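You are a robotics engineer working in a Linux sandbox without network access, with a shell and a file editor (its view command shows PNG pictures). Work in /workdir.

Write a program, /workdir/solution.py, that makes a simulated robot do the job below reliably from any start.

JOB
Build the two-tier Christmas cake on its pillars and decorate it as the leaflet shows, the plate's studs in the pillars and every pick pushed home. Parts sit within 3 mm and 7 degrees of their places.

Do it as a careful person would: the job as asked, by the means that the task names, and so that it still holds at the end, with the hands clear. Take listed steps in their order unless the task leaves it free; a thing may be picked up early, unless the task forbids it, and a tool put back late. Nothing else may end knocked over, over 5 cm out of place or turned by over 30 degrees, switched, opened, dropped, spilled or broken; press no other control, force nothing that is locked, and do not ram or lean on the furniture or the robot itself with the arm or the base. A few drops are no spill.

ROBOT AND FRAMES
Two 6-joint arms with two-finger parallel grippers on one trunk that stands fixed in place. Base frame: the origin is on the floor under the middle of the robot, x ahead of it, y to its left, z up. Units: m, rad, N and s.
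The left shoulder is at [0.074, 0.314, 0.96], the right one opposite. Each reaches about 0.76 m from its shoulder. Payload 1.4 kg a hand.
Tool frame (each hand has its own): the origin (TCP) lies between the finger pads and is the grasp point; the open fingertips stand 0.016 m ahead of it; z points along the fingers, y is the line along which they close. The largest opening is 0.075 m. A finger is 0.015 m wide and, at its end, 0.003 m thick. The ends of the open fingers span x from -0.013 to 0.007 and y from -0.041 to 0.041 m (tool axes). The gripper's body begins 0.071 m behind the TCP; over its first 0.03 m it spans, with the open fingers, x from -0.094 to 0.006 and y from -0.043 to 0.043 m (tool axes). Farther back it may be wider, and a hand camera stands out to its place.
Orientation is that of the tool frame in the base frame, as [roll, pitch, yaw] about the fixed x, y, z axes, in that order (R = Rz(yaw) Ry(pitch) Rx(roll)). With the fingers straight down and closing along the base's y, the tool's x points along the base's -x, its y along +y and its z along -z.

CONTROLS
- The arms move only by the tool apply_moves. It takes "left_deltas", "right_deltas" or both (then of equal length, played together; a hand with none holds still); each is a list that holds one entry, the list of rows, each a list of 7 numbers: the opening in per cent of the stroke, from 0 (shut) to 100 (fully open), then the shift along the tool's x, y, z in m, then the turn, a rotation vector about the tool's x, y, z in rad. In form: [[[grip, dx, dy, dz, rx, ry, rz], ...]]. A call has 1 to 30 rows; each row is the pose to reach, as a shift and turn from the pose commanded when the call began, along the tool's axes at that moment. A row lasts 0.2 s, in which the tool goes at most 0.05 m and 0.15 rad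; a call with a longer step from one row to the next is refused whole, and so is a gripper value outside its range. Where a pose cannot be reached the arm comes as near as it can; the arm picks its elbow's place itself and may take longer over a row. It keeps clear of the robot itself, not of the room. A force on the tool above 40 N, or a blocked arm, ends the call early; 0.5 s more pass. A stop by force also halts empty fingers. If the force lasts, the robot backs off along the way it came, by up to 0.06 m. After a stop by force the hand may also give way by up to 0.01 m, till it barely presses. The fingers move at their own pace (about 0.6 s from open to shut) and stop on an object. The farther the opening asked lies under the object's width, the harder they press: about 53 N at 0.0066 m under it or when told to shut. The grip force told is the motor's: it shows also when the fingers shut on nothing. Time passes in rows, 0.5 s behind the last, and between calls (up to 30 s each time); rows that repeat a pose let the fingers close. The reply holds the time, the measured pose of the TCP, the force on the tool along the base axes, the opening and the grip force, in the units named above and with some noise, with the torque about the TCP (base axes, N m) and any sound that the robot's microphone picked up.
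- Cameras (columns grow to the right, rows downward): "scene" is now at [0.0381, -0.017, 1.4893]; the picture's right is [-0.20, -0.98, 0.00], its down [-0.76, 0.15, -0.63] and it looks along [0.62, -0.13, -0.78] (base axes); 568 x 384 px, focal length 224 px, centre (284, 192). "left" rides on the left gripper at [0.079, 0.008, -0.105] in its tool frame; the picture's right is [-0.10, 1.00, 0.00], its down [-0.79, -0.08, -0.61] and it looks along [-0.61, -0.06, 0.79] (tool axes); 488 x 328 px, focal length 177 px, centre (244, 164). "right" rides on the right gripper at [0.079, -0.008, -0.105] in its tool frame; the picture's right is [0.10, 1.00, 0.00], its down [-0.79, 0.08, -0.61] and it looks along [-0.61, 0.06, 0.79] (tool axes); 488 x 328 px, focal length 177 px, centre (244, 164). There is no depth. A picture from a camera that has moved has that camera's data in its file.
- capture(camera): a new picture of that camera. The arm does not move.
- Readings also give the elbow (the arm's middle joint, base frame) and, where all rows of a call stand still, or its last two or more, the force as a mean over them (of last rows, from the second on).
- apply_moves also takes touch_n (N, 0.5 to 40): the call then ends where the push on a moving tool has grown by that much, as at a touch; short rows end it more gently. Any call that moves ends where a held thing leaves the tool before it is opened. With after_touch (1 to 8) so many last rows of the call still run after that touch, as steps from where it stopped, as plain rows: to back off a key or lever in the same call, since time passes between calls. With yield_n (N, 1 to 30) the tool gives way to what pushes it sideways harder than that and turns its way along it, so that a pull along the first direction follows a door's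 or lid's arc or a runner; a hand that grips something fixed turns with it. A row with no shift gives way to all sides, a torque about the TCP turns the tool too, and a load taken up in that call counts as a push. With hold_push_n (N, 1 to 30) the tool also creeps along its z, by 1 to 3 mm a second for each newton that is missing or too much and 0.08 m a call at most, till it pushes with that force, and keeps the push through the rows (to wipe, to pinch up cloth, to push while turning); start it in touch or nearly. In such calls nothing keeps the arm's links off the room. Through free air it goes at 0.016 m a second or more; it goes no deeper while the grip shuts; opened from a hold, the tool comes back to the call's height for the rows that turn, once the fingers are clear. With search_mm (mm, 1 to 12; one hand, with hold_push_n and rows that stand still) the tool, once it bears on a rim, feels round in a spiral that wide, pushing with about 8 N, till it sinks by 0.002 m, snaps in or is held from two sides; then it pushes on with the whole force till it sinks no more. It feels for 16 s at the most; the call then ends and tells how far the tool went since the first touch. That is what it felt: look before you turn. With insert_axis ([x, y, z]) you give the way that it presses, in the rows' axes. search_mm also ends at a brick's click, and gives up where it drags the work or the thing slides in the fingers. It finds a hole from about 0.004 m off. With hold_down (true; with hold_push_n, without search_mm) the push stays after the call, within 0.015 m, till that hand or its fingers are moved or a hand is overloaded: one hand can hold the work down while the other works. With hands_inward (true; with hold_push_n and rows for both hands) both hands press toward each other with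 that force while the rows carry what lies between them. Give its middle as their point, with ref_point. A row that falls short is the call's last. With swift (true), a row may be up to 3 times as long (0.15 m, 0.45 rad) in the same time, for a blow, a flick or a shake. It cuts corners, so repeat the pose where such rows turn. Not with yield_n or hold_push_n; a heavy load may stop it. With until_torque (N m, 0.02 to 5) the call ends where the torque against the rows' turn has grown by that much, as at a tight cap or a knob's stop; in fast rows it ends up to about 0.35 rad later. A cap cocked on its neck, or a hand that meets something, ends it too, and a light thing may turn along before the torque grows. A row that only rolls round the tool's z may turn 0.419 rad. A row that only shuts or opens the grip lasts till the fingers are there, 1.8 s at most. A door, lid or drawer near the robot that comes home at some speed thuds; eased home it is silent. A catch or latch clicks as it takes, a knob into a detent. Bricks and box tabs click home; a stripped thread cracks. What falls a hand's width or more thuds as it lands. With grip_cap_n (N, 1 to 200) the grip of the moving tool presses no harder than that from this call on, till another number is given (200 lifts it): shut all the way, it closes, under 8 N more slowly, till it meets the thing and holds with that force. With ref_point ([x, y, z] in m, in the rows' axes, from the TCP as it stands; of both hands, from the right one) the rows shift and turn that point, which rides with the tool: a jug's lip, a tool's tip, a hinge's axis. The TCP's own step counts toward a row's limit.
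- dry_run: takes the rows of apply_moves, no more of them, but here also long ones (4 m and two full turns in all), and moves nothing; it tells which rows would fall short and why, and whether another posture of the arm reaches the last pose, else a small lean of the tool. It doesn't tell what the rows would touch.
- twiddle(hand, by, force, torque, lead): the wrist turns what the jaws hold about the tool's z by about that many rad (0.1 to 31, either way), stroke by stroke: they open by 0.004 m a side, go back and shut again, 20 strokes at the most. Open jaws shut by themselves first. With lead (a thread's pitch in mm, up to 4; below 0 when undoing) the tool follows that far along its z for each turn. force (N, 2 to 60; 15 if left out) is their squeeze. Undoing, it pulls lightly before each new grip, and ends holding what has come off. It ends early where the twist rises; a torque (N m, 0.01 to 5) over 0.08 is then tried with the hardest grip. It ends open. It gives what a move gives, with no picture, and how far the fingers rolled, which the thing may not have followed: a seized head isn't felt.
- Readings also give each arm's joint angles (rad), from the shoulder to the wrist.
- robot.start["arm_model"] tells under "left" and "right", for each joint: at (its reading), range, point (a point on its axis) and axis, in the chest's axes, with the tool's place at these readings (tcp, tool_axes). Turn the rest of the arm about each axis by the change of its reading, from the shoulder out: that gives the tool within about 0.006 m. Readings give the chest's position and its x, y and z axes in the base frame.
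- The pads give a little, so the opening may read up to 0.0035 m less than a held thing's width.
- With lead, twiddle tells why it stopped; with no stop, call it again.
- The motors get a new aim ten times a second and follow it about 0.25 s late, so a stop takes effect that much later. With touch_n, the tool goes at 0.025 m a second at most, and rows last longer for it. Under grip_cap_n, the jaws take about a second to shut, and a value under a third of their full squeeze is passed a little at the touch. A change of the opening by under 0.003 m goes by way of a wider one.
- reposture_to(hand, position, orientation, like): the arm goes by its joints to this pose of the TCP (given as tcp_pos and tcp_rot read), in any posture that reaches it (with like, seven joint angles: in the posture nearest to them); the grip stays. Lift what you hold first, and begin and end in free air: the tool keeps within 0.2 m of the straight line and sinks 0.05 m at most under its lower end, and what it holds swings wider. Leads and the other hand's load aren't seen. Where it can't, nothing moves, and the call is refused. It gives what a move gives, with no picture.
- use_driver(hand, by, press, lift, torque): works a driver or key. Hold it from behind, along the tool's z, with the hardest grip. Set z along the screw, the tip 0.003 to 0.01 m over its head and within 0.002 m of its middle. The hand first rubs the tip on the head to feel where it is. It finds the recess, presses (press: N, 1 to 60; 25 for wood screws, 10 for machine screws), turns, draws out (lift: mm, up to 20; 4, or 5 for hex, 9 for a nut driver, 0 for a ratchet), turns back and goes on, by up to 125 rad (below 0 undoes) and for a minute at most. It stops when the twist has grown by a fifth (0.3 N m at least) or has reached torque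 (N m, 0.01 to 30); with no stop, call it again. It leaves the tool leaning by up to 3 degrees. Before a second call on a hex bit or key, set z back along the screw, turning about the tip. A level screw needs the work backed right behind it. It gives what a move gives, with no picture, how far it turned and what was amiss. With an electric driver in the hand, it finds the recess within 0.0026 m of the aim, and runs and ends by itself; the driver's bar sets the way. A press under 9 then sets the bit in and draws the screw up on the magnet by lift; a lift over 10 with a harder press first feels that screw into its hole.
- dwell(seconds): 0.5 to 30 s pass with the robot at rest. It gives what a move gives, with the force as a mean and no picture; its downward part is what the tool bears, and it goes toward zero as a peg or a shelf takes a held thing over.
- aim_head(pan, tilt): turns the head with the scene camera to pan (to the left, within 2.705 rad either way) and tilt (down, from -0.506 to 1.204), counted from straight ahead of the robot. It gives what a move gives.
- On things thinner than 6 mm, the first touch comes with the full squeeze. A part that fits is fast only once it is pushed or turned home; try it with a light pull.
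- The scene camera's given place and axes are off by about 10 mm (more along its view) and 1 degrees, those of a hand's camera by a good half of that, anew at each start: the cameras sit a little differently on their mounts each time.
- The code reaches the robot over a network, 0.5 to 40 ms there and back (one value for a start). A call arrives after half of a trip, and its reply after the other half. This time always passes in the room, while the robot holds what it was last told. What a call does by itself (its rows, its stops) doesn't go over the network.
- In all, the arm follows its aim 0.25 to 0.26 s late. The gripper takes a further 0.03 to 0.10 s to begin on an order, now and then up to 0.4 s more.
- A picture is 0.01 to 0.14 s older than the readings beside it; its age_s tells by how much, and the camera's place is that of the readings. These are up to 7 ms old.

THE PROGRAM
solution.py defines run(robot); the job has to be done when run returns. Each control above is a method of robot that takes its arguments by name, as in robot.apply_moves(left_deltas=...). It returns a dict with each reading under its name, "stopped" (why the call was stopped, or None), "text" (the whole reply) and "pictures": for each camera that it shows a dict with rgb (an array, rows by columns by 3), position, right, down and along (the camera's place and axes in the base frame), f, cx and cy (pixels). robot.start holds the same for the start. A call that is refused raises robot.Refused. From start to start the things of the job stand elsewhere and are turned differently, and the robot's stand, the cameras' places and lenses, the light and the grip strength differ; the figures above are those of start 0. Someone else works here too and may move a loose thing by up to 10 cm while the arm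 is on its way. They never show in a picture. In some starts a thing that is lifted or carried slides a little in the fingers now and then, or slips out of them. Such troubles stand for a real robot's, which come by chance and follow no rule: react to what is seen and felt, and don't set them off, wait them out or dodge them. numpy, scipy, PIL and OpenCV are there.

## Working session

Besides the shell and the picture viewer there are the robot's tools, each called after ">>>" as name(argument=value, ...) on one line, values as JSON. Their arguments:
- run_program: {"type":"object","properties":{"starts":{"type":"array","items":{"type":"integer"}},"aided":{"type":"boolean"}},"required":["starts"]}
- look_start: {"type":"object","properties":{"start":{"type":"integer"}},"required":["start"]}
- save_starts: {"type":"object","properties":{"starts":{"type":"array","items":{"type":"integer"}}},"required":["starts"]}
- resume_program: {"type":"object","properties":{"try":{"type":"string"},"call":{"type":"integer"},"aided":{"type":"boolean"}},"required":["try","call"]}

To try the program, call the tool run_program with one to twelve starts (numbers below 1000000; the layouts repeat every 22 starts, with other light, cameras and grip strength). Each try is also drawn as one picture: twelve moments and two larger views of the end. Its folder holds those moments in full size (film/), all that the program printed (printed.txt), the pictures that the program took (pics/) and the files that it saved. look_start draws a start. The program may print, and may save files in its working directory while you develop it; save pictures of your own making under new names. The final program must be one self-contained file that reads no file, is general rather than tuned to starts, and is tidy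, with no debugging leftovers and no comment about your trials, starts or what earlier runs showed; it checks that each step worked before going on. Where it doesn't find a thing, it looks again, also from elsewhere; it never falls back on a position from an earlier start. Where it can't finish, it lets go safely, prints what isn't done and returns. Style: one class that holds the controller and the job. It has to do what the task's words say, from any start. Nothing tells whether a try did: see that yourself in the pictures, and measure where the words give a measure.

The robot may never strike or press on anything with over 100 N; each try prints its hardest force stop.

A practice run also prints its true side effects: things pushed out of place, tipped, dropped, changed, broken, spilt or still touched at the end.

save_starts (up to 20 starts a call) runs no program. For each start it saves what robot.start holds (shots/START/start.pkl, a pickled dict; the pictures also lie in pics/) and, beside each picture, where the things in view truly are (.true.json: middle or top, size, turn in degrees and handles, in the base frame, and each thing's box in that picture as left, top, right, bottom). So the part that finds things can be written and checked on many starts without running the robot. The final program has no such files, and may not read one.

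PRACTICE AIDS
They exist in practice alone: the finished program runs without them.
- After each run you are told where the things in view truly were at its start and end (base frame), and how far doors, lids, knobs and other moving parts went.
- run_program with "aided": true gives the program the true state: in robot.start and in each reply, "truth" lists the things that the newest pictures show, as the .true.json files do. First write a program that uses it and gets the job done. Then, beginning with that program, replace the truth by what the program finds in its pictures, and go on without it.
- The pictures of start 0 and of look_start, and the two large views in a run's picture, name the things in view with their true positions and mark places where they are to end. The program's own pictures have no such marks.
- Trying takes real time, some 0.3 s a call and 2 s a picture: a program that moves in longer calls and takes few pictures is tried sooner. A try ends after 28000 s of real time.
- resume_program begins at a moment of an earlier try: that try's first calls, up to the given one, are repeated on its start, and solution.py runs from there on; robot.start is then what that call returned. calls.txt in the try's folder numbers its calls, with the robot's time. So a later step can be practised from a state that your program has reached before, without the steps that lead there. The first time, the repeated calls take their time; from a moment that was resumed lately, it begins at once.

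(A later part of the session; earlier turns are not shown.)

```bash
cd /workdir; ls -la src dev; wc -l src/*; cat src/a_geometry.py src/b_models.py
```

```text
dev:
total 668
drwxr-xr-x 2 agent agent   4096 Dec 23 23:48 .
drwxr-xr-x 8 agent agent   4096 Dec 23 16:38 ..
-rw-r--r-- 1 agent agent   2485 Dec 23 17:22 G.json
-rw-r--r-- 1 agent agent    912 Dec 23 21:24 blob.py
-rw-r--r-- 1 agent agent    250 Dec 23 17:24 build.py
-rw-r--r-- 1 agent agent    744 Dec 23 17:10 bundle.py
-rw-r--r-- 1 agent agent   5326 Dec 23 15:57 cakefit.py
-rw-r--r-- 1 agent agent   2017 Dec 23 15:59 errm.py
-rw-r--r-- 1 agent agent   1927 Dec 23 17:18 errm2.py
-rw-r--r-- 1 agent agent   4793 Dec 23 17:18 fingerfit.py
-rw-r--r-- 1 agent agent   2135 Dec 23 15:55 geo.py
-rw-r--r-- 1 agent agent   4893 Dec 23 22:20 harness.py
-rw-r--r-- 1 agent agent   1924 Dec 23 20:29 icp.py
-rw-r--r-- 1 agent agent   1352 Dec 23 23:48 ins.py
-rw-r--r-- 1 agent agent   2636 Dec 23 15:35 kin.py
-rwxr-xr-x 1 agent agent    251 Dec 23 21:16 lg.sh
-rw-r--r-- 1 agent agent   3703 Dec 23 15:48 lib.py
-rw-r--r-- 1 agent agent   3385 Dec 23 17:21 models.py
-rw-r--r-- 1 agent agent    818 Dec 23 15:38 mont.py
-rw-r--r-- 1 agent agent   1283 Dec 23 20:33 names.py
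-rw-r--r-- 1 agent agent   2655 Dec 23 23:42 off.py
-rw-r--r-- 1 agent agent   3951 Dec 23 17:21 partfit.py
-rw-r--r-- 1 agent agent 556911 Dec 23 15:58 poses.pkl
-rw-r--r-- 1 agent agent   1930 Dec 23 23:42 relerr.py
-rw-r--r-- 1 agent agent   3396 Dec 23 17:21 replay.py
-rw-r--r-- 1 agent agent   3149 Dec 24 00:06 rerun.py
-rw-r--r-- 1 agent agent   1171 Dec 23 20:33 show.py
-rw-r--r-- 1 agent agent   5388 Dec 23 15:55 vis.py

src:
total 108
drwxr-xr-x 2 agent agent  4096 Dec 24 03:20 .
drwxr-xr-x 8 agent agent  4096 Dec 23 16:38 ..
-rw-r--r-- 1 agent agent  6538 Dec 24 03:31 a_geometry.py
-rw-r--r-- 1 agent agent  8117 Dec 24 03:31 b_models.py
-rw-r--r-- 1 agent agent 14104 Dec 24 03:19 c_pictures.py
-rw-r--r-- 1 agent agent 15426 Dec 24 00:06 d_filter.py
-rw-r--r-- 1 agent agent 11977 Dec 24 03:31 e_motion.py
-rw-r--r-- 1 agent agent  3003 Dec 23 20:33 f_survey.py
-rw-r--r-- 1 agent agent 11792 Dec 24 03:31 g_job.py
-rw-r--r-- 1 agent agent 12910 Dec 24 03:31 h_small.py
-rw-r--r-- 1 agent agent  1799 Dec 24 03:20 i_rescue.py
-rw-r--r-- 1 agent agent  3753 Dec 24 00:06 j_order.py
  200 src/a_geometry.py
  133 src/b_models.py
  261 src/c_pictures.py
  298 src/d_filter.py
  219 src/e_motion.py
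   53 src/f_survey.py
  219 src/g_job.py
  230 src/h_small.py
   27 src/i_rescue.py
   79 src/j_order.py
 1719 total
"""Builds and decorates the two-tier Christmas cake.

One Kalman filter holds the pose of every thing together with the errors of the joints and of the
camera mounts. It is fed by fitting the outlines of simple solid models to the pictures, so parts are
steered by where they are seen to be rather than by the arms' readings.
"""
from functools import lru_cache
from itertools import product
from types import SimpleNamespace as Record

import cv2
import numpy as np
from scipy.ndimage import gaussian_filter1d
from scipy.spatial import ConvexHull
from scipy.spatial.transform import Rotation

MM = 0.001
DEG = np.pi / 180
UP = np.array([0.0, 0.0, 1.0])
HANDS = ("left", "right")
OTHER = {"left": "right", "right": "left"}
SIDE = {"left": 1, "right": -1}
JOINTS = [0, 1, 3, 4, 5, 6]


# ---------------------------------------------------------------- poses

def rotation(vector):
    return cv2.Rodrigues(np.array(vector, float))[0]


def rotation_vector(matrix):
    return Rotation.from_matrix(matrix[:3, :3]).as_rotvec()


def pose(position=(0, 0, 0), turn=(0, 0, 0)):
    """A 4x4 pose from a position and a rotation vector or matrix."""
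    T = np.eye(4)
    T[:3, :3] = turn if np.ndim(turn) == 2 else rotation(turn)
    T[:3, 3] = position
    return T


def upright(position, yaw=0.0):
    return pose(position, yaw * UP)


def from_twist(twist):
    return pose(twist[:3], twist[3:6])


def to_twist(T):
    return np.r_[T[:3, 3], rotation_vector(T)]


def inverse(T):
    return pose(-T[:3, :3].T @ T[:3, 3], T[:3, :3].T)


def place(T, points):
    return np.asarray(points) @ T[:3, :3].T + T[:3, 3]


def shifted(T, shift):
    return pose(T[:3, 3] + shift, T[:3, :3])


def away_from(grasp):
    """The way out of a grasp in the hand's own axes: back along the fingers, and upward."""
    return 0.6 * (grasp[2, :3] - UP)


def adjoint(T):
    """Carries a twist from the frame T to the frame that T is given in."""
    R = T[:3, :3]
    return np.block([[R, np.cross(T[:3, 3], R.T).T], [np.zeros((3, 3)), R]])


def yaw_of(T):
    return np.arctan2(T[1, 0], T[0, 0])


def lean_of(T):
    return np.arccos(np.clip(T[2, 2], -1, 1))


def wrap(angle, period=2 * np.pi):
    return (angle + period / 2) % period - period / 2


def polar(radius, angle, z=0.0):
    return np.array([radius * np.cos(angle), radius * np.sin(angle), z])


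def ramp(x, zero, one):
    return np.clip((x - zero) / (one - zero), 0, 1)


def eased(count):
    """Shares of a way for a move of count rows that starts and ends softly."""
    shares = np.arange(1, count + 1) / count
    return shares ** 2 * (3 - 2 * shares)


def between(start, goal, step=0.015, count=None):
    """Poses along the straight way from start to goal, about a step apart unless their count is given."""
    shift, turn = goal[:3, 3] - start[:3, 3], rotation_vector(inverse(start) @ goal)
    count = count or 8 + int(max(length(shift), 0.3 * length(turn)) / step)
    return [shifted(start, share * shift) @ pose(turn=share * turn) for share in eased(count)]


def length(vectors):
    return np.linalg.norm(vectors, axis=-1)


def cheapest(options, extras):
    """The option that costs least once its extras are added, or None. Extras are reckoned only as far as needed."""
    best, least = None, np.inf
    for option in sorted(options, key=lambda option: option.cost):
        costs = extras(option)
        while option.cost < least:
            extra = next(costs, None)
            if extra is None:
                best, least = option, option.cost
            else:
                option.cost += extra
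    return best


def hand_axes(yaw, tilt, roll=0.0):
    """Fingers pointing along yaw, raised by tilt from straight down and rolled about themselves."""
    return rotation(yaw * UP) @ rotation([0, -tilt, 0]) @ np.diag([-1.0, 1, -1]) @ rotation(roll * UP)


# ---------------------------------------------------------------- solids (sizes in mm)

def solid(colour, points, traced=True):
    """A convex solid; the outline of a traced one is looked for in the pictures."""
    points = np.asarray(points, float) * MM
    middle = (points.max(0) + points.min(0)) / 2
    hull = ConvexHull(points)
    return Record(colour=colour, points=points, planes=np.unique(np.round(hull.equations, 6), axis=0), traced=traced,
                  middle=middle, radius=length(points - middle).max(), faces=points[hull.simplices], area=hull.area)


def moved(body, T):
    return Record(**{**vars(body), "points": place(T, body.points), "middle": place(T, body.middle),
                     "planes": body.planes @ inverse(T)})


def skin(solids):
    """Points scattered over the surface of solids, some millimetres apart."""
    random, points = np.random.default_rng(0), []
    for body in solids:
        areas = length(np.cross(body.faces[:, 1] - body.faces[:, 0], body.faces[:, 2] - body.faces[:, 0]))
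        count = int(min(body.area / (4 * MM) ** 2, 300))
        faces = body.faces[random.choice(len(areas), count, p=areas / areas.sum())]
        points += [body.points, np.einsum("nk,nki->ni", random.dirichlet([0.6] * 3, count), faces)]
    return np.vstack(points)


def distance_to(solids, points, most):
    """About the least distance from points to solids, up to most; negative inside."""
    for body in solids:
        near = points[length(points - body.middle) < body.radius + most]
        if len(near):
            most = min(most, (near @ body.planes[:, :3].T + body.planes[:, 3]).max(1).min())
    return most


def lathe(profile, at=(0, 0, 0)):
    radius, z = np.array(profile, float).T
    count = 48 if radius.max() > 30 else 16
    angles = np.arange(count) * 2 * np.pi / count
    radius = radius * (1 + np.pi ** 2 / (3 * count ** 2))
    rings = [np.outer(radius, np.cos(angles)), np.outer(radius, np.sin(angles)), np.outer(z, np.ones(count))]
    return np.stack(rings, -1).reshape(-1, 3) + at


def ball(radius, at):
    angles = np.linspace(0.15, np.pi - 0.15, 9)
    return lathe(1.01 * radius * np.c_[np.sin(angles), np.cos(angles)], at)


def box(xs, ys, zs):
    return np.array([(x, y, z) for x in xs for y in ys for z in zs], float)


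def spot(radius, at):
    return lathe([(radius, 0.0), (radius, 0.05)], at)


def turned(points, vector):
    return np.asarray(points, float) @ rotation(vector).T


def drum(radius, bottom, top, rounding):
    angles = np.linspace(0, np.pi / 2, 4)
    shoulder = np.c_[radius - rounding * (1 - np.cos(angles)), top - rounding * (1 - np.sin(angles))]
    return lathe([(radius, bottom), *shoulder])


def finger(side, opening):
    stations = ((16.1, -3.9, 0, 2.6), (-10.1, -27.8, 0.6, 7.3), (-50, -66, 3.3, 23.7))
    rings = [np.array([(6.9, inner, z), (6.9, outer, z), (back, inner, z), (back, inner + 1.5, z)])
             for z, back, inner, outer in stations]
    return [solid("dark", (np.vstack(pair) + [0, opening / 2, 0]) * [1, side, 1]) for pair in zip(rings, rings[1:])]


@lru_cache(maxsize=None)
def hand_solids(opening):
    """The fingers, their carriage, the wrist and the camera on its stalk."""
    width = max(opening / 2 + 26, 44)
    behind = [box((-92, 8), (-width, width), (-62, -48)), box((-92, 4), (-44, 44), (-90, -62)),
              lathe([(30, -90), (30, -240)], (-44, 0, 0)), box((83, 102), (-18, 18), (-132, -108)),
              box((-20, 85), (-12, 12), (-122, -114))]
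    return finger(1, opening) + finger(-1, opening) + [solid("dark", points, False) for points in behind]


@lru_cache(maxsize=None)
def hand_skin(opening):
    return skin(hand_solids(opening))


def furniture(edge):
    """The table from its near edge on, and the robot's own stand."""
    return [solid("side", box((edge / MM, 1000), (-800, 800), (-30, -0.2)), False),
            solid("side", box((-200, 190), (-500, 500), (0, 190)), False)]


def spread(millimetres, degrees):
    """Standard deviations of a twist."""
    return np.r_[np.ones(3) * millimetres * MM, np.ones(3) * degrees * DEG]


THIRDS = np.arange(3) * 120 * DEG
TABLE_Z = 0.74
CAKE_TOP, SMALL_TOP, PILLAR_TOP, PLATE_TOP, PEG_TOP, BLOCK_TOP = 87.4, 60.2, 69.8, 4.0, 37.5, 36.0
STUD, PIN, SPIKE = 10.5, 20.0, 75.0
PILLAR_HOLES = [polar(52.3, angle + 90 * DEG, CAKE_TOP) for angle in THIRDS]
HOLLY_HOLES = [polar(69.4, angle + 30 * DEG, CAKE_TOP) for angle in THIRDS]
CENTRE_HOLE = np.array([0, 0, CAKE_TOP])
PILLAR_SEATS = [hole + 0.7 * UP for hole in PILLAR_HOLES]
PLATE_SEAT = CENTRE_HOLE + (PILLAR_TOP + 1.5) * UP
LEAF = [(x, y, z) for x, half in ((0, 0), (3.2, 3), (10.8, 6.8), (18.1, 0)) for y in (-half, half) for z in (0, 3.1)]
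FLAKE_ARM = [[(x, y, z) for half, z in piece for x in (-half, half) for y in (-3.65, 3.65)]
             for piece in (((3.4, 0), (2.65, 16.2), (0.6, 21.3)), ((0, 6.4), (6.7, 15.1), (0, 16.7)))]
PICK_PIN = solid("pin", lathe([(0.6, -PIN), (2, 4 - PIN), (2, 0)]))


def small_cake(squash=1.0):
    """The upper tier; it grows narrower along y while it is squeezed."""
    beads = [(49.7 + 2.9 * np.cos(angle), 3.8 + 2.9 * np.sin(angle)) for angle in np.linspace(-90, 90, 7) * DEG]
    pieces = (("icing", drum(50, 24, SMALL_TOP, 5.5)), ("red", lathe([(50.2, 8.4), (50.2, 24)])), ("green", lathe(beads)),
              ("hole", spot(2.9, SMALL_TOP * UP)), ("white", lathe([(50, 0), (50, 8.4)])))
    return [solid(colour, points * [1, squash, 1], colour != "white") for colour, points in pieces]


# Parts have their origin where they bear on what carries them, with z up.
MODELS = {
    "cake": [solid("icing", drum(90, 36.3, CAKE_TOP, 5.3)), solid("red", lathe([(90.1, 18), (90.1, 36.3)])),
             solid("red", lathe([(94, 0), (94, 20)]), False), solid("board", lathe([(114.8, 11.3), (114.8, 11.8)])),
             *(solid("hole", spot(6.2, hole)) for hole in PILLAR_HOLES),
             *(solid("hole", spot(2.9, hole)) for hole in (CENTRE_HOLE, *HOLLY_HOLES))],
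    "small cake": small_cake(),
    "plate": [solid("white", lathe([(67.4, 0.2), (68, 0.8), (68, 3.3), (67.4, PLATE_TOP)])),
              solid("icing", lathe([(5.9, PLATE_TOP), (5.9, PEG_TOP - 3.4), (4.2, PEG_TOP)])),
              *(solid("pin", lathe([(3.5, -STUD), (5, 2 - STUD), (5, 0)], hole * [1, 1, 0])) for hole in PILLAR_HOLES),
              *(solid("dot", spot(2.8, polar(60.8, angle + 90 * DEG, PLATE_TOP))) for angle in THIRDS)],
    "block": [solid("wood", box((-90, 90), (-105, 105), (BLOCK_TOP - 0.1, BLOCK_TOP))),
              solid("side", box((-89.8, 89.8), (-104.8, 104.8), (0, BLOCK_TOP - 1)))],
    "pillar": [solid("white", lathe(profile)) for profile in (
        [(4, -SPIKE), (6.05, 4 - SPIKE), (6.05, 0)], [(10.6, 0), (10.6, 3.4), (8, 11.4)], [(8.3, 11.4), (7.4, 51.6)],
        [(7.4, 51.6), (11.05, 58.8), (11.05, PILLAR_TOP)])],
    "tree": [PICK_PIN, *(solid("green", lathe(profile)) for profile in (
        [(16, 0.4), (8.9, 18.8)], [(11.9, 18.8), (5, 35.3)], [(8.1, 35.3), (0.6, 52.2)]))],
    "holly": [PICK_PIN, *(solid("red", ball(5.4, polar(5, angle + 30 * DEG, 8.6))) for angle in THIRDS),
              *(solid("green", turned(LEAF, (angle - 30 * DEG) * UP)) for angle in THIRDS)],
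    "snowflake": [PICK_PIN, solid("gold", lathe([(5.6, 0), (5.6, 3.3)])),
                  *(solid("gold", turned(piece, (0, k * 60 * DEG, 0)) + 26.1 * UP) for piece in FLAKE_ARM for k in range(6))],
}
# The holes of the block: x, y, the height of the part's seat and the part's yaw in degrees.
BLOCK_HOLES = {"tree": (-30, -11.6, 36, 0), "snowflake": (40, -11.8, 36, 0),
               "holly 1": (-55, -79.7, 36, 0), "holly 2": (5, -79.7, 36, 40), "holly 3": (65, -79.7, 36, 80),
               "pillar 1": (-60, 70.1, 80, 0), "pillar 2": (0, 70.1, 80, 0), "pillar 3": (60, 70.1, 80, 0)}

JOINT_ERROR = np.array([0.015, 0.015, 0.02, 0.03, 0.02, 0.05])
JOINT_PLAY = np.array([0.003, 0.0025, 0.003, 0.0035, 0.0035, 0.005])
JOINT_FRICTION = np.array([0.0003, 0.0025, 0.001, 0.010, 0.0045, 0.0035])  # lead that just sets a joint going
JOINT_STIFFNESS = np.array([200, 200, 200, 13, 13, 11])
MOST_BIAS = np.array([0.02, 0.04, 0.04, 0.08, 0.04, 0.04])
MODEL_ERROR = spread(0.2, 0.15)
WHITES = ("white", "icing", "board", "pin")
VAGUE = {"holly": 0.05, "tree": 0.015, "snowflake": 0.02}
YIELDING = spread((0.3, 0.3, 2), 0.1)  # a cake gives way by about a millimetre for each newton

# holds lists the ways to grip a part: the bearing of the fingers in degrees and the point that goes to the point pad
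# of the hand. A grip is good if it reads width. The part may go in at any period of degrees; draw frees it.
# Opened only to snug, the fingers come to rest on a holly's leaves rather than beside them.
KINDS = {
    "tree": Record(holds=[(turn, 18.8 * UP) for turn in range(0, 360, 10)], pad=(2.5, 0, 11), opening=46, snug=None,
                   width=(20, 30), force=15, pin=PIN, draw=PIN, period=10),
    "holly": Record(holds=[(turn + back, polar(2.5, turn * DEG, 7.9)) for turn in (90, 210, 330) for back in (0, 180)],
                    pad=(3, 0, 12.2), opening=40, snug=23, width=(16, 21), force=15, pin=PIN, draw=PIN, period=10),
    "pillar": Record(holds=[(turn, 56 * UP) for turn in range(0, 360, 10)], pad=(0, 0, 0), opening=42, snug=None,
                     width=(13, 24), force=35, pin=SPIKE, draw=31, period=10),
    "snowflake": Record(holds=[(turn, 26 * UP) for turn in (90, 270)], pad=(0, 0, 0), opening=58, snug=None,
                        width=(28, 44), force=15, pin=PIN, draw=PIN, period=10),
    "plate": Record(holds=[(turn, 27 * UP) for turn in range(0, 360, 10)], pad=(0, 0, 0), opening=36, snug=None,
                    width=(8, 14), force=30, pin=STUD, draw=STUD, period=120),
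}
# A fallen part is pinched by its pin, and the other hand then takes it properly.
PINCHES = {kind: Record(point=-13 * UP, opening=thick + 14, snug=thick + 10, width=(thick - 2.5, thick + 2), force=25, draw=20)
           for kind, thick in (("tree", 4), ("holly", 4), ("snowflake", 4), ("pillar", 12))}
# The small cake between both hands: the push and its weight in N, the hands' opening and their distance in m.
SQUEEZE, WEIGHT, CLASP, SPAN = 6.5, 5.0, 0.038, 0.074
CLASP_TILT, CLASP_HEIGHT, CARRIED = 59 * DEG, 0.033, 0.02
RISE = np.array([0, 0, 1, 0, 0])
# Off the table the hands go flatter, so that only the fingertips touch the cake and not the fingers' smooth backs.
LIFT = np.array([0, 0, 0.05, 0, 16 * DEG])
SQUEEZED = Record(solids=small_cake(0.82), error=spread((0.3, 4, 0.3), 0.15))
FINGERTIPS = np.array([-0.0039, 0, 0.016])
ATTEMPTS = 4
STANDING = {"cake": 0, "block": 0, "small cake": 0, "plate": STUD}  # heights of their origins over the table


def kind_of(name):
    return name.rstrip(" 123")


@lru_cache(maxsize=None)
def part_skin(kind):
    return skin(MODELS[kind])
```

```bash
cd /workdir; cat src/c_pictures.py
```

```text
# ---------------------------------------------------------------- pictures

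def likeness(colour, rgb):
    """How well pixels match one of the colours of the job, from 0 to 1."""
    red, green, blue = np.moveaxis(rgb + 2, -1, 0)
    warm, yellow = (red - green) / (red + green), (green - blue) / (green + blue)
    bright = np.maximum(red, green)
    if colour in ("icing", "white", "board"):
        return ramp(warm, 0.17, 0.12) * ramp(warm, -0.08, -0.04) * ramp(yellow, 0.17, 0.11) * ramp(bright, 55, 80)
    if colour == "red":
        return ramp(warm - 0.5 * yellow, 0.2, 0.32) * ramp(bright, 35, 55)
    if colour == "green":
        return ramp(warm, -0.06, -0.18)
    if colour == "gold":
        return ramp(yellow, 0.34, 0.46) * ramp(warm, 0, 0.05) * ramp(warm, 0.36, 0.3) * ramp(bright, 40, 60)
    if colour == "wood":
        return ramp(yellow - warm, 0.0, 0.04) * ramp(yellow, 0.1, 0.15) * ramp(yellow, 0.5, 0.42) * ramp(warm, 0.04, 0.08)
    return ramp(bright, 190, 150) * ramp(warm, 0.2, 0.13) * ramp(warm, -0.12, -0.06)


def border(colours, inner, outer):
    """How much pairs of pixels look like the inside and outside of an outline; axis 0 goes with colours."""
    score = ramp(length(inner - outer), 4, 40)
    for colour in set(colours):
        rows = colours == colour
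        a, b = inner[rows], outer[rows]
        lighter = (a.sum(-1) + 5) / (b.sum(-1) + 5)
        if colour == "hole":
            score[rows] *= ramp(lighter, 0.97, 0.88) * likeness("icing", b)
        elif colour == "dot":
            score[rows] *= ramp((a[..., 2] + 2) / (a[..., 0] + 2) - (b[..., 2] + 2) / (b[..., 0] + 2), -0.04, -0.15)
        elif colour == "dark":
            score[rows] *= likeness(colour, a) * np.maximum(ramp(lighter, 1.0, 0.85), 1 - likeness(colour, b))
        elif colour == "pin":
            score[rows] *= likeness("white", a) * (1 - likeness("white", b))
        elif colour == "side":
            score[rows] *= likeness("wood", a) * (1 - 0.5 * likeness("wood", b))
        elif colour == "wood":
            score[rows] *= likeness(colour, a) * ramp(lighter, 1.0, 1.15)
        else:
            inside, outside = likeness(colour, a), likeness(colour, b)
            unblurred = likeness(colour, np.maximum(1.5 * a - 0.5 * b, 0)) if colour in ("gold", "green", "red") else 0
            score[rows] *= np.maximum(inside * (1 - 0.5 * outside), 0.4 * unblurred * (1 - outside))
    return score


def pixels(view, points):
    return points[..., :2] / np.maximum(points[..., 2:], MM) * view.focal + view.centre


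def rays(view, uv):
    directions = np.c_[(uv - view.centre) / view.focal, np.ones(len(uv))]
    return directions / length(directions)[:, None]


def sample(view, uv, method=cv2.INTER_CUBIC):
    return cv2.remap(view.image, uv.astype("f4"), None, method, borderMode=cv2.BORDER_REPLICATE)


def in_view(view, uv, margin=3):
    return ((uv > margin) & (uv < np.array(view.image.shape[1::-1]) - 1 - margin)).all(-1)


def cast(directions, scene):
    """Distance and colour of what camera rays meet first; scene lists (solids, pose before the camera)."""
    nearest, colours = np.full(len(directions), np.inf), np.full(len(directions), "", "U8")
    for solids, T in scene:
        eye, local = inverse(T)[:3, 3], directions @ T[:3, :3]
        for body in solids:
            to_middle = body.middle - eye
            along = local @ to_middle
            rows = np.flatnonzero((to_middle @ to_middle - along ** 2 < body.radius ** 2) & (along > -body.radius))
            if len(rows):
                rate = local[rows] @ body.planes[:, :3].T + 1e-12
                meets = -(body.planes[:, :3] @ eye + body.planes[:, 3]) / rate
                enters = np.where(rate < 0, meets, 0).max(1)
                hit = (enters > 0.03) & (enters < np.minimum(np.where(rate > 0, meets, np.inf).min(1), nearest[rows]))
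                nearest[rows[hit]], colours[rows[hit]] = enters[hit], body.colour
    return nearest, colours


def outline(view, solids, T, others):
    """Points along the visible outline of a thing, in its own frame, with their normals in the picture."""
    found = [np.zeros((0, 7))]
    for index, body in enumerate(solids):
        seen = place(T, body.points)
        if not body.traced or seen[:, 2].min() < 5 * MM:
            continue
        uv = pixels(view, seen)
        first = cv2.convexHull(uv.astype("f4"), returnPoints=False)[:, 0]
        second = np.roll(first, -1)
        sides = uv[second] - uv[first]
        spans = length(sides) + 1e-9
        ends = np.r_[0, np.cumsum(spans)]
        count = int(np.clip(ends[-1] / 2.5, 6, 260))
        marks = (np.arange(count) + 0.5) * ends[-1] / count
        k = np.searchsorted(ends, marks) - 1
        share = (marks - ends[k]) / spans[k]
        near, far = (1 - share) / seen[first[k], 2], share / seen[second[k], 2]
        points = (body.points[first[k]].T * near + body.points[second[k]].T * far) / (near + far)
        depth = np.full(count, abs(cv2.contourArea(uv[first].astype("f4"))) / ends[-1] * 1.5)
        found.append(np.c_[points.T, sides[k, 1] / spans[k], -sides[k, 0] / spans[k], np.full(count, index), depth])
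    found = np.vstack(found)
    found = found[in_view(view, pixels(view, place(T, found[:, :3])))]
    seen = place(T, found[:, :3])
    uv, normals, distance = pixels(view, seen), found[:, 3:5], length(seen)
    colours = np.array([solids[int(index)].colour for index in found[:, 5]], "U8")
    probes = np.vstack([rays(view, uv + gap * normals) for gap in (-np.minimum(found[:, 6:], 1.0), 0.1, 1.5)])
    own, shown = (column.reshape(3, -1) for column in cast(probes, [(solids, T)]))
    blocked = cast(probes, others)[0].reshape(3, -1).min(0)
    keep = ((shown[0] == colours) & (shown[1:] != colours).all(0) & (blocked > distance - 6 * MM)
            & (own.min(0) > distance - 25 * MM))
    return Record(points=found[keep, :3], normals=normals[keep], colours=colours[keep], depths=found[keep, 6])


def find_edges(view, uv, line, reach):
    """The offset along each normal to the best edge within reach, and the trust in it."""
    steps = np.arange(-reach - 3, reach + 3.01, 0.5)
    probes = uv[:, None] + steps[:, None] * line.normals[:, None]
    tangents = line.normals[:, None, ::-1] * [1, -1]
    profile = sum(sample(view, probes + side * tangents) for side in (-0.8, 0, 0.8)) / 3
    slope = length(gaussian_filter1d(profile, 1.3, axis=1, order=1))
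    peaks = (slope >= np.roll(slope, 1, 1)) & (slope > np.roll(slope, -1, 1)) & (abs(steps) <= reach)
    fitness = border(line.colours, np.roll(profile, 3, 1), np.roll(profile, -3, 1)) * peaks * in_view(view, probes, 2)
    rows = np.arange(len(uv))
    best = np.clip((fitness * np.exp(-0.5 * (steps / reach) ** 2)).argmax(1), 1, len(steps) - 2)
    before, peak, after = (slope[rows, best + side] for side in (-1, 0, 1))
    fraction = np.clip((before - after) / np.minimum(before - 2 * peak + after, -1e-6), -1, 1)
    return steps[best] + 0.25 * fraction, ramp(fitness[rows, best], 0.03, 0.4)


def pixel_motion(view, T, points):
    """How the pixels of a thing's points move with a twist of the thing."""
    seen = place(T, points)
    lens = np.zeros((len(points), 2, 3))
    lens[:, 0, 0] = lens[:, 1, 1] = 1
    lens[:, :, 2] = -seen[:, :2] / seen[:, 2:]
    linear = (lens * view.focal / seen[:, 2, None, None]) @ T[:3, :3]
    return np.concatenate([linear, np.cross(points[:, None], linear)], 2)


def rate_moves(view, line, uv, step):
    """How well an outline fits the picture at each of its places uv (points by places), tried step pixels apart."""
    gap = np.clip(np.minimum(step, line.depths), 1.2, 8)[:, None, None] * line.normals[:, None]
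    inner, outer = (sample(view, uv + side * gap, cv2.INTER_LINEAR) for side in (-1, 1))
    return (border(line.colours, inner, outer) * in_view(view, uv)).mean(0)


def thinned(line, count):
    rows = np.random.default_rng(0).permutation(len(line.points))[:count]
    return Record(**{key: column[rows] for key, column in vars(line).items()})


def scan(view, pieces, level, reach):
    """The best rating and shift of pieces (solids, pose before the camera) moved up to reach along the axes level."""
    lines = [outline(view, solids, T, []) for solids, T in pieces]
    for line, (_, T) in zip(lines, pieces):
        line.points = place(T, line.points)
    line = Record(**{key: np.concatenate([vars(line)[key] for line in lines]) for key in vars(lines[0])})
    if len(line.points) < 8:
        return 0.0, np.zeros(2)
    line = thinned(line, 80)
    step = np.clip(np.median(line.depths) / 2, 1.5, 5)
    count = int(reach * view.focal / line.points[:, 2].mean() / step) + 1
    marks = np.linspace(-reach, reach, 2 * min(count, 25) + 1)
    shifts = np.array(list(product(marks, marks)))
    ratings = rate_moves(view, line, pixels(view, line.points[:, None] + shifts @ level.T), step)
    return ratings.max(), shifts[ratings.argmax()]


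def search_outline(view, line, T, spread):
    """The likeliest twist of a thing under a wide prior, by repeated sampling about the best guesses."""
    random = np.random.default_rng(0)
    line, root = thinned(line, 90), np.linalg.cholesky(spread)
    uv, motion = pixels(view, place(T, line.points)), pixel_motion(view, T, line.points)
    guesses = random.normal(size=(2000, 6)) * 1.3
    for _ in range(5):
        moves = (motion @ root @ guesses.T).transpose(0, 2, 1)
        scatter = np.median((moves * line.normals[:, None]).sum(2).std(1))
        fitness = rate_moves(view, line, uv[:, None] + moves, 0.6 * scatter) - 0.008 * (guesses ** 2).sum(1)
        best = guesses[np.argsort(-fitness)[:15]]
        noise = random.multivariate_normal(np.zeros(6), 0.5 * np.cov(best.T), 600)
        guesses = np.vstack([best, best[random.integers(15, size=600)] + noise])
    return root @ best[:4].mean(0)


def fit_outline(view, solids, T, others, spread):
    """Fits a thing expected at T before the camera, with the twist covariance spread, to the picture."""
    line = outline(view, solids, T, others)
    if len(line.points) < 8:
        return None
    across = np.einsum("ni,nij->nj", line.normals, pixel_motion(view, T, line.points))
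    unsure = np.percentile(np.sqrt(((across @ spread) * across).sum(1)), 80)
    twist = np.r_[search_outline(view, line, T, spread) if unsure > 1.3 else np.zeros(6), 0.0]
    prior = np.zeros((7, 7))
    prior[:6, :6], prior[6, 6] = np.linalg.inv(spread), 1 / 0.15 ** 2  # the last unknown is the blur's bias
    for reach in (4.0, 2.5, 2.0) if unsure > 1.3 else (2.5, 2.0):
        guess = T @ from_twist(twist)
        if unsure > 1.3:
            line = outline(view, solids, guess, others)
            if len(line.points) < 8:
                return None
        uv = pixels(view, place(guess, line.points))
        offsets, trust = find_edges(view, uv, line, reach)
        slopes = np.einsum("ni,nij->nj", line.normals, pixel_motion(view, guess, line.points))
        slopes = np.c_[slopes, np.ones(len(uv))]
        measured = offsets + slopes[:, :6] @ twist[:6]
        for scale in (reach / 2, reach / 3, reach / 4, reach / 4):
            misses = measured - slopes @ twist
            weights = trust / (1 + (misses / scale) ** 2) ** 1.5 / 0.5 ** 2
            information = slopes.T @ (slopes * weights[:, None])
            twist = np.linalg.solve(information + prior, slopes.T @ (weights * measured))
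    agrees = (trust * (abs(measured - slopes @ twist) < 0.8))[~np.isin(line.colours, ("pin", "dot"))]
    if len(agrees) < 8:
        return None
    after = np.linalg.inv(np.linalg.inv(information + prior)[:6, :6])
    return Record(information=after - prior[:6, :6], pull=after @ twist[:6], twist=twist[:6], support=agrees.mean(),
                  count=len(agrees), surprise=np.sqrt(twist[:6] @ prior[:6, :6] @ twist[:6]))


def paint(view, solids, T):
    """A picture that numbers the solids from 1, as they would show at T before the camera."""
    canvas = np.zeros(view.evidence.shape[1:], "u1")
    for index in np.argsort([-place(T, body.middle)[2] for body in solids]).tolist():
        uv = pixels(view, place(T, solids[index].points))
        cv2.fillConvexPoly(canvas, cv2.convexHull(np.int32(16 * uv)), index + 1, shift=4)
    return canvas


def cropped(view, point, radius):
    """The evidence round a point; pixels in which a known thing stands before it do not count."""
    seen = place(view.from_world, point)
    half = int(1.5 * radius * view.focal / seen[2]) + 4
    left, top = np.clip(pixels(view, seen).astype(int) - half, 0, np.array(view.depth.shape[::-1]) - 1)
    window = np.s_[..., top:top + 2 * half, left:left + 2 * half]
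    return Record(evidence=view.evidence[window] * (view.depth[window] > length(seen) - 0.02), focal=view.focal,
                  centre=view.centre - (left, top), from_world=view.from_world)


def search_pose(views, solids, point):
    """The pose near point, however turned, in which solids cover most of the evidence in the views."""
    random, points = np.random.default_rng(0), skin([body for body in solids if body.colour != "pin"])
    middle, radius = points.mean(0), length(points - points.mean(0)).max()
    views = [cropped(view, point, radius + 0.025) for view in views]

    def rated(T):
        rating = sum(np.take_along_axis(view.evidence, paint(view, solids, view.from_world @ T @ pose(-middle))[None], 0).sum()
                     for view in views)
        return Record(T=T, rating=rating)

    def climb(best, tries, size):
        for twist in random.normal(size=(tries, 6)) * spread(4, 15) * size:
            best = max(best, rated(best.T @ from_twist(twist * (random.random(6) < 0.5))), key=lambda guess: guess.rating)
        return best

    guesses = [rated(pose(point, turn)) for turn in Rotation.random(500, random_state=0).as_matrix()]
    for count, tries, size in ((40, 40, 1), (12, 100, 0.7), (4, 200, 0.35)):
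        guesses = [climb(guess, tries, size) for guess in sorted(guesses, key=lambda guess: -guess.rating)[:count]]
    return max(guesses, key=lambda guess: guess.rating).T @ pose(-middle)
```

```bash
cd /workdir; cat src/d_filter.py
```

```text
class Trouble(Exception):
    """A step did not go as it should."""


class CakeBuilder:
    """The estimate of the scene, the control of the arms and the job."""

    def __init__(self, robot):
        self.robot = robot
        self.things, self.seated = {}, {}
        self.lost = self.cradled = self.table_edge = None
        self.covariance = np.zeros((0, 0))
        self.arms = {hand: self.make_arm(hand) for hand in HANDS}
        self.add("head", None, pose(), np.zeros(6))
        self.add("scene camera", "head", pose(), spread((8, 8, 12), 1.0))
        for hand, arm in self.arms.items():
            self.add(hand + " arm", None, pose(), np.r_[JOINT_ERROR, JOINT_PLAY])
            self.things[hand + " arm"].hand = hand
            self.add(hand, hand + " arm", pose((-MM, 0, -4 * MM)), spread(2.5, 0.3))
            self.add(hand + " camera", hand, arm.mount, spread((4, 4, 6.5), 0.45))
        self.take_reading(robot.start)

    # ------------------------------------------------------------ arms

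    def make_arm(self, hand):
        start = self.robot.start
        model, chest = start["arm_model"][hand], pose(start["chest position"], np.transpose(start["chest axes"]))
        axes = np.array(model["axis"])[JOINTS] @ chest[:3, :3].T
        tool = pose(model["tcp"], Rotation.from_matrix(np.transpose(model["tool_axes"])).as_matrix())
        read = self.read_pose(start, hand)
        return Record(home=np.array(model["at"])[JOINTS], limits=np.array(model["range"])[JOINTS], tool=chest @ tool,
                      points=place(chest, np.array(model["point"])[JOINTS]), axes=axes / length(axes)[:, None],
                      mount=inverse(read) @ self.camera_pose(start["pictures"][hand]), command=read, grip=100.0,
                      joints=np.array(start[hand + "_joint angles"])[JOINTS], errors=np.zeros(12), opening=None,
                      bias=np.zeros(6), sense=np.zeros(6), push=np.zeros(3), load=None)

    @staticmethod
    def read_pose(reply, hand):
        return pose(reply[hand + "_tcp_pos"], Rotation.from_euler("xyz", reply[hand + "_tcp_rot"]).as_matrix())

    @staticmethod
    def camera_pose(picture):
        axes = np.c_[picture["right"], picture["down"], picture["along"]]
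        return pose(picture["position"], Rotation.from_matrix(axes).as_matrix())

    def chain(self, hand, joints):
        """The tool's pose at these joint angles, and each joint's point and axis."""
        arm, T, points, axes = self.arms[hand], np.eye(4), [], []
        for point, axis, angle in zip(arm.points, arm.axes, joints - arm.home):
            points.append(place(T, point))
            axes.append(T[:3, :3] @ axis)
            R = rotation(axis * angle)
            T = T @ pose(point - R @ point, R)
        return T @ arm.tool, np.array(points), np.array(axes)

    def solve(self, hand, goal, joints, error=0.0):
        """Joint angles near the given ones that, off by error, bring the tool to goal, and the distance left."""
        limits = self.arms[hand].limits
        for _ in range(40):
            T, points, axes = self.chain(hand, joints + error)
            miss = np.r_[goal[:3, 3] - T[:3, 3], 0.3 * rotation_vector(goal @ inverse(T))]
            if length(miss) < 1e-5:
                break
            slopes = np.vstack([np.cross(axes, T[:3, 3] - points).T, 0.3 * axes.T])
            step = np.linalg.solve(slopes.T @ slopes + 1e-5 * np.eye(6), slopes.T @ miss)
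            joints = np.clip(joints + step * min(1, 0.4 / abs(step).max()), *limits.T)
        return joints, length(miss)

    def joint_error(self, hand):
        return self.arms[hand].errors.reshape(2, 6).sum(0)

    def true_chain(self, hand):
        return self.chain(hand, self.arms[hand].joints + self.joint_error(hand))

    def take_reading(self, reply):
        self.reading = reply
        for hand, arm in self.arms.items():
            joints = np.array(reply[hand + "_joint angles"])[JOINTS]
            self.note_joints(hand, (joints + self.solve(hand, self.read_pose(reply, hand), joints)[0]) / 2)
            if reply[hand + "_opening"] != arm.opening:
                arm.opening = reply[hand + "_opening"]
                self.things[hand].solids = hand_solids(round(arm.opening / MM, 1))

    def note_joints(self, hand, joints):
        """Follows the arm's readings; the play in a joint is drawn anew as far as that joint has moved."""
        arm = self.arms[hand]
        kept = np.exp(-np.maximum(abs(joints - arm.joints) - 0.001, 0) / 0.02)
        arm.joints = joints
        arm.errors[6:] *= kept
        rows = self.things[hand + " arm"].rows[6:]
        self.covariance[rows] *= kept[:, None]
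        self.covariance[:, rows] *= kept
        self.covariance[rows, rows] += (1 - kept ** 2) * JOINT_PLAY ** 2

    # ------------------------------------------------------------ the filter

    def add(self, name, parent, T, sigmas, solids=()):
        rows = len(self.covariance) + np.arange(len(sigmas))
        self.covariance = np.pad(self.covariance, (0, len(sigmas)))
        self.things[name] = Record(rows=rows, solids=solids, hand=None, error=MODEL_ERROR)
        self.reset(name, parent, T, sigmas)

    def reset(self, name, parent, T, sigmas):
        """Forgets what was known of a thing and takes it to be at T on parent."""
        thing = self.things[name]
        thing.parent, thing.T = parent, T
        self.covariance[thing.rows] = self.covariance[:, thing.rows] = 0
        self.loosen(name, sigmas)

    def loosen(self, name, sigmas, frame=None):
        """Grows less sure of a thing's pose; sigmas go by its own axes or by those of another frame."""
        rows = self.things[name].rows
        root = np.diag(sigmas) if frame is None else adjoint(inverse(self.world(name)) @ frame) * sigmas
        self.covariance[np.ix_(rows, rows)] += root @ root.T

    def world(self, name):
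        if name is None:
            return np.eye(4)
        thing = self.things[name]
        return self.true_chain(thing.hand)[0] if thing.hand else self.world(thing.parent) @ thing.T

    def sensitivity(self, name):
        """How a thing's twist in the base frame depends on the filter's state."""
        if name is None:
            return np.zeros((6, len(self.covariance)))
        thing = self.things[name]
        slopes = self.sensitivity(thing.parent)
        if thing.hand:
            _, points, axes = self.true_chain(thing.hand)
            slopes[:, thing.rows] = np.tile(np.vstack([np.cross(points, axes).T, axes.T]), 2)
        else:
            slopes[:, thing.rows] = adjoint(self.world(name))
        return slopes

    def relative(self, name, other):
        """How a thing's twist against another, in its own frame, depends on the filter's state."""
        return adjoint(inverse(self.world(name))) @ (self.sensitivity(name) - self.sensitivity(other))

    def attach(self, name, parent):
        """From now on the thing moves with parent."""
        thing = self.things[name]
        change = np.eye(len(self.covariance))
        change[thing.rows] = self.relative(name, parent)
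        self.covariance = change @ self.covariance @ change.T
        thing.parent, thing.T = parent, inverse(self.world(parent)) @ self.world(name)

    def doubt(self, name, other):
        """The covariance of a thing's twist against another.

        The outline of a small thing says little about its distance or its lean, as any flaw of its model mimics them.
        """
        slopes, thing = self.relative(name, other), self.things[name]
        sight = (inverse(self.world(name)) @ self.world(other))[:3, 3]
        vague = np.block([[np.outer(sight, sight), np.zeros((3, 3))], [np.zeros((3, 3)), np.eye(3)]])
        flaw = VAGUE.get(kind_of(name), 0) if other.endswith("camera") else 0
        return slopes @ self.covariance @ slopes.T + np.diag(thing.error ** 2) + flaw ** 2 * vague

    def correct(self, name, other, information, pull):
        """Takes in a measurement of a thing's twist against another, given in information form."""
        before = self.doubt(name, other)
        after = np.linalg.inv(np.linalg.inv(before) + information)
        gain = self.covariance @ self.relative(name, other).T @ np.linalg.inv(before)
        self.covariance -= gain @ (before - after) @ gain.T
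        self.covariance = (self.covariance + self.covariance.T) / 2
        step = gain @ after @ pull
        for thing in self.things.values():
            if thing.hand:
                self.arms[thing.hand].errors += step[thing.rows]
            else:
                thing.T = thing.T @ from_twist(step[thing.rows])

    def constrain(self, name, other, T, sigmas):
        """Takes in that a thing lies at T on another."""
        twist = to_twist(inverse(self.world(name)) @ self.world(other) @ T)
        self.correct(name, other, np.diag(sigmas ** -2.0), twist / sigmas ** 2)

    def family(self, name):
        """A thing and all that it carries."""
        return [name] + [kin for other, thing in self.things.items() if thing.parent == name for kin in self.family(other)]

    # ------------------------------------------------------------ seeing

    def picture(self, camera):
        return self.make_view(camera, self.robot.capture(camera=camera)["pictures"][camera])

    def make_view(self, camera, picture):
        T = self.camera_pose(picture)
        if camera == "scene":
            self.things["head"].T = T
        else:
            arm = self.arms[camera]
            self.note_joints(camera, self.solve(camera, T @ inverse(arm.mount), arm.joints)[0])
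        return Record(camera=camera + " camera", image=picture["rgb"].astype("f4"), focal=picture["f"],
                      centre=np.array([picture["cx"], picture["cy"]]) - 0.5)

    def fit(self, view, name):
        """Fits a thing's outline about its expected pose; None if it should not show in this view."""
        to_camera = inverse(self.world(view.camera))
        others = [(thing.solids, to_camera @ self.world(other)) for other, thing in self.things.items()
                  if other != name and thing.solids]
        return fit_outline(view, self.things[name].solids, to_camera @ self.world(name), others,
                           self.doubt(name, view.camera))

    def observe(self, view, name, support):
        """True if the thing was found and taken in, False if it is missing, None if it cannot be told."""
        result = self.fit(view, name)
        if result is None:
            return None
        if result.support < support or result.surprise > 7:
            return False
        self.correct(name, view.camera, result.information, result.pull)
        return True

    def search(self, view, name, guesses, reach):
        """Looks for a standing thing within reach of the guessed poses and takes it in if it is there."""
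        thing, to_camera, kin = self.things[name], inverse(self.world(view.camera)), self.family(name)
        carried = [(self.things[other].solids, inverse(self.world(name)) @ self.world(other)) for other in kin[1:]]
        marks = [body for body in thing.solids if body.colour in ("hole", "dot")]
        saved = self.covariance.copy(), thing.T

        def ranked(solids, guesses, reach):
            rows = []
            for T in guesses:
                pieces = [(bodies, to_camera @ T @ own) for bodies, own in [(solids, np.eye(4)), *carried]]
                rating, shift = scan(view, pieces, to_camera[:3, :2], reach)
                rows.append((rating, shifted(T, [*shift, 0])))
            return sorted(rows, key=lambda row: -row[0])

        def tried(T):
            self.reset(name, None, T, spread((6, 6, 0.2), (0.05, 0.05, 5)))
            return self.fit(view, name) or Record(support=0)

        free = [row for row in ranked(thing.solids, guesses, reach)
                if self.gap(place(row[1], [0.01 * UP]), (*kin, "table")) > 0.03]
        if not free:
            return False
        T = max(free[:4], key=lambda row: row[0] + tried(row[1]).support)[1]
        result = tried(T)
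        if result.support and len(marks) > 1:
            turns = [T @ from_twist(result.twist) @ pose(turn=turn * DEG * UP) for turn in range(-60, 60, 3)]
            result = tried(upright(T[:3, 3], yaw_of(ranked(marks, turns, 1.5 * MM)[0][1])))
        if result.support < 0.6:
            self.covariance, thing.T = saved
            return False
        self.loosen(name, spread((50, 50, 0), (0, 0, 10)))
        self.correct(name, view.camera, result.information, result.pull)
        return True

    def align(self, view):
        """Brings a camera roughly into line with all that stands before it, taken as one body."""
        to_camera = inverse(self.world(view.camera))
        roots = [name for name in STANDING if self.things[name].parent is None]
        nearest = min(roots, key=lambda name: length((to_camera @ self.world(name))[:3, 3] - (0, 0, 0.2)))
        solids = [moved(body, inverse(self.world(nearest)) @ self.world(name))
                  for root in roots for name in self.family(root) for body in self.things[name].solids]
        others = [(self.things[name].solids, to_camera @ self.world(name)) for hand in HANDS for name in self.family(hand)]
        result = fit_outline(view, solids, to_camera @ self.world(nearest), others, 1.5 * self.doubt(nearest, view.camera))
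        self.notes += ' ALL:%d/%.2f/%.1f' % (result.count, result.support, result.surprise) if result else ''
        if result and result.support > 0.4:
            self.correct(nearest, view.camera, result.information / 60, result.pull / 60)

    def take_in(self, view):
        """Fits all things to a picture, the clear ones first; tells for those in view whether they were found."""
        hand, found = view.camera.split()[0], {}
        if hand in HANDS and self.arms[hand].opening > 0.01:
            self.observe(view, hand, 0.6)
        self.align(view)
        names = [*STANDING, *([OTHER[hand]] if hand in HANDS else []), *BLOCK_HOLES]
        for support in (0.7, 0.5):
            found.update({name: self.observe(view, name, support) for name in names})
            names = [name for name in names if found[name] is False]
        return found

    def reconsider(self, name, views):
        """Tries whether all views agree on a thing some way off its expected pose; if not, nothing changes."""
        covariance, poses = self.covariance.copy(), [thing.T for thing in self.things.values()]
        errors = [arm.errors.copy() for arm in self.arms.values()]
        self.loosen(name, spread(3.5, 4))
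        if all(self.observe(view, name, 0.6) for view in views):
            return True
        self.covariance = covariance
        for thing, T in zip(self.things.values(), poses):
            thing.T = T
        for arm, old in zip(self.arms.values(), errors):
            arm.errors = old
        return False

    def look(self, *cameras):
        """Takes a picture with each camera; tells which things were found in any of them."""
        views = [self.picture(camera) for camera in cameras]
        results = [self.take_in(view) for view in views]
        found = {name for result in results for name in result if result[name]}
        for name in filter(None, (arm.load for arm in self.arms.values())):
            if any(result[name] is False for result in results) and self.reconsider(name, views):
                found.add(name)
        return found
```

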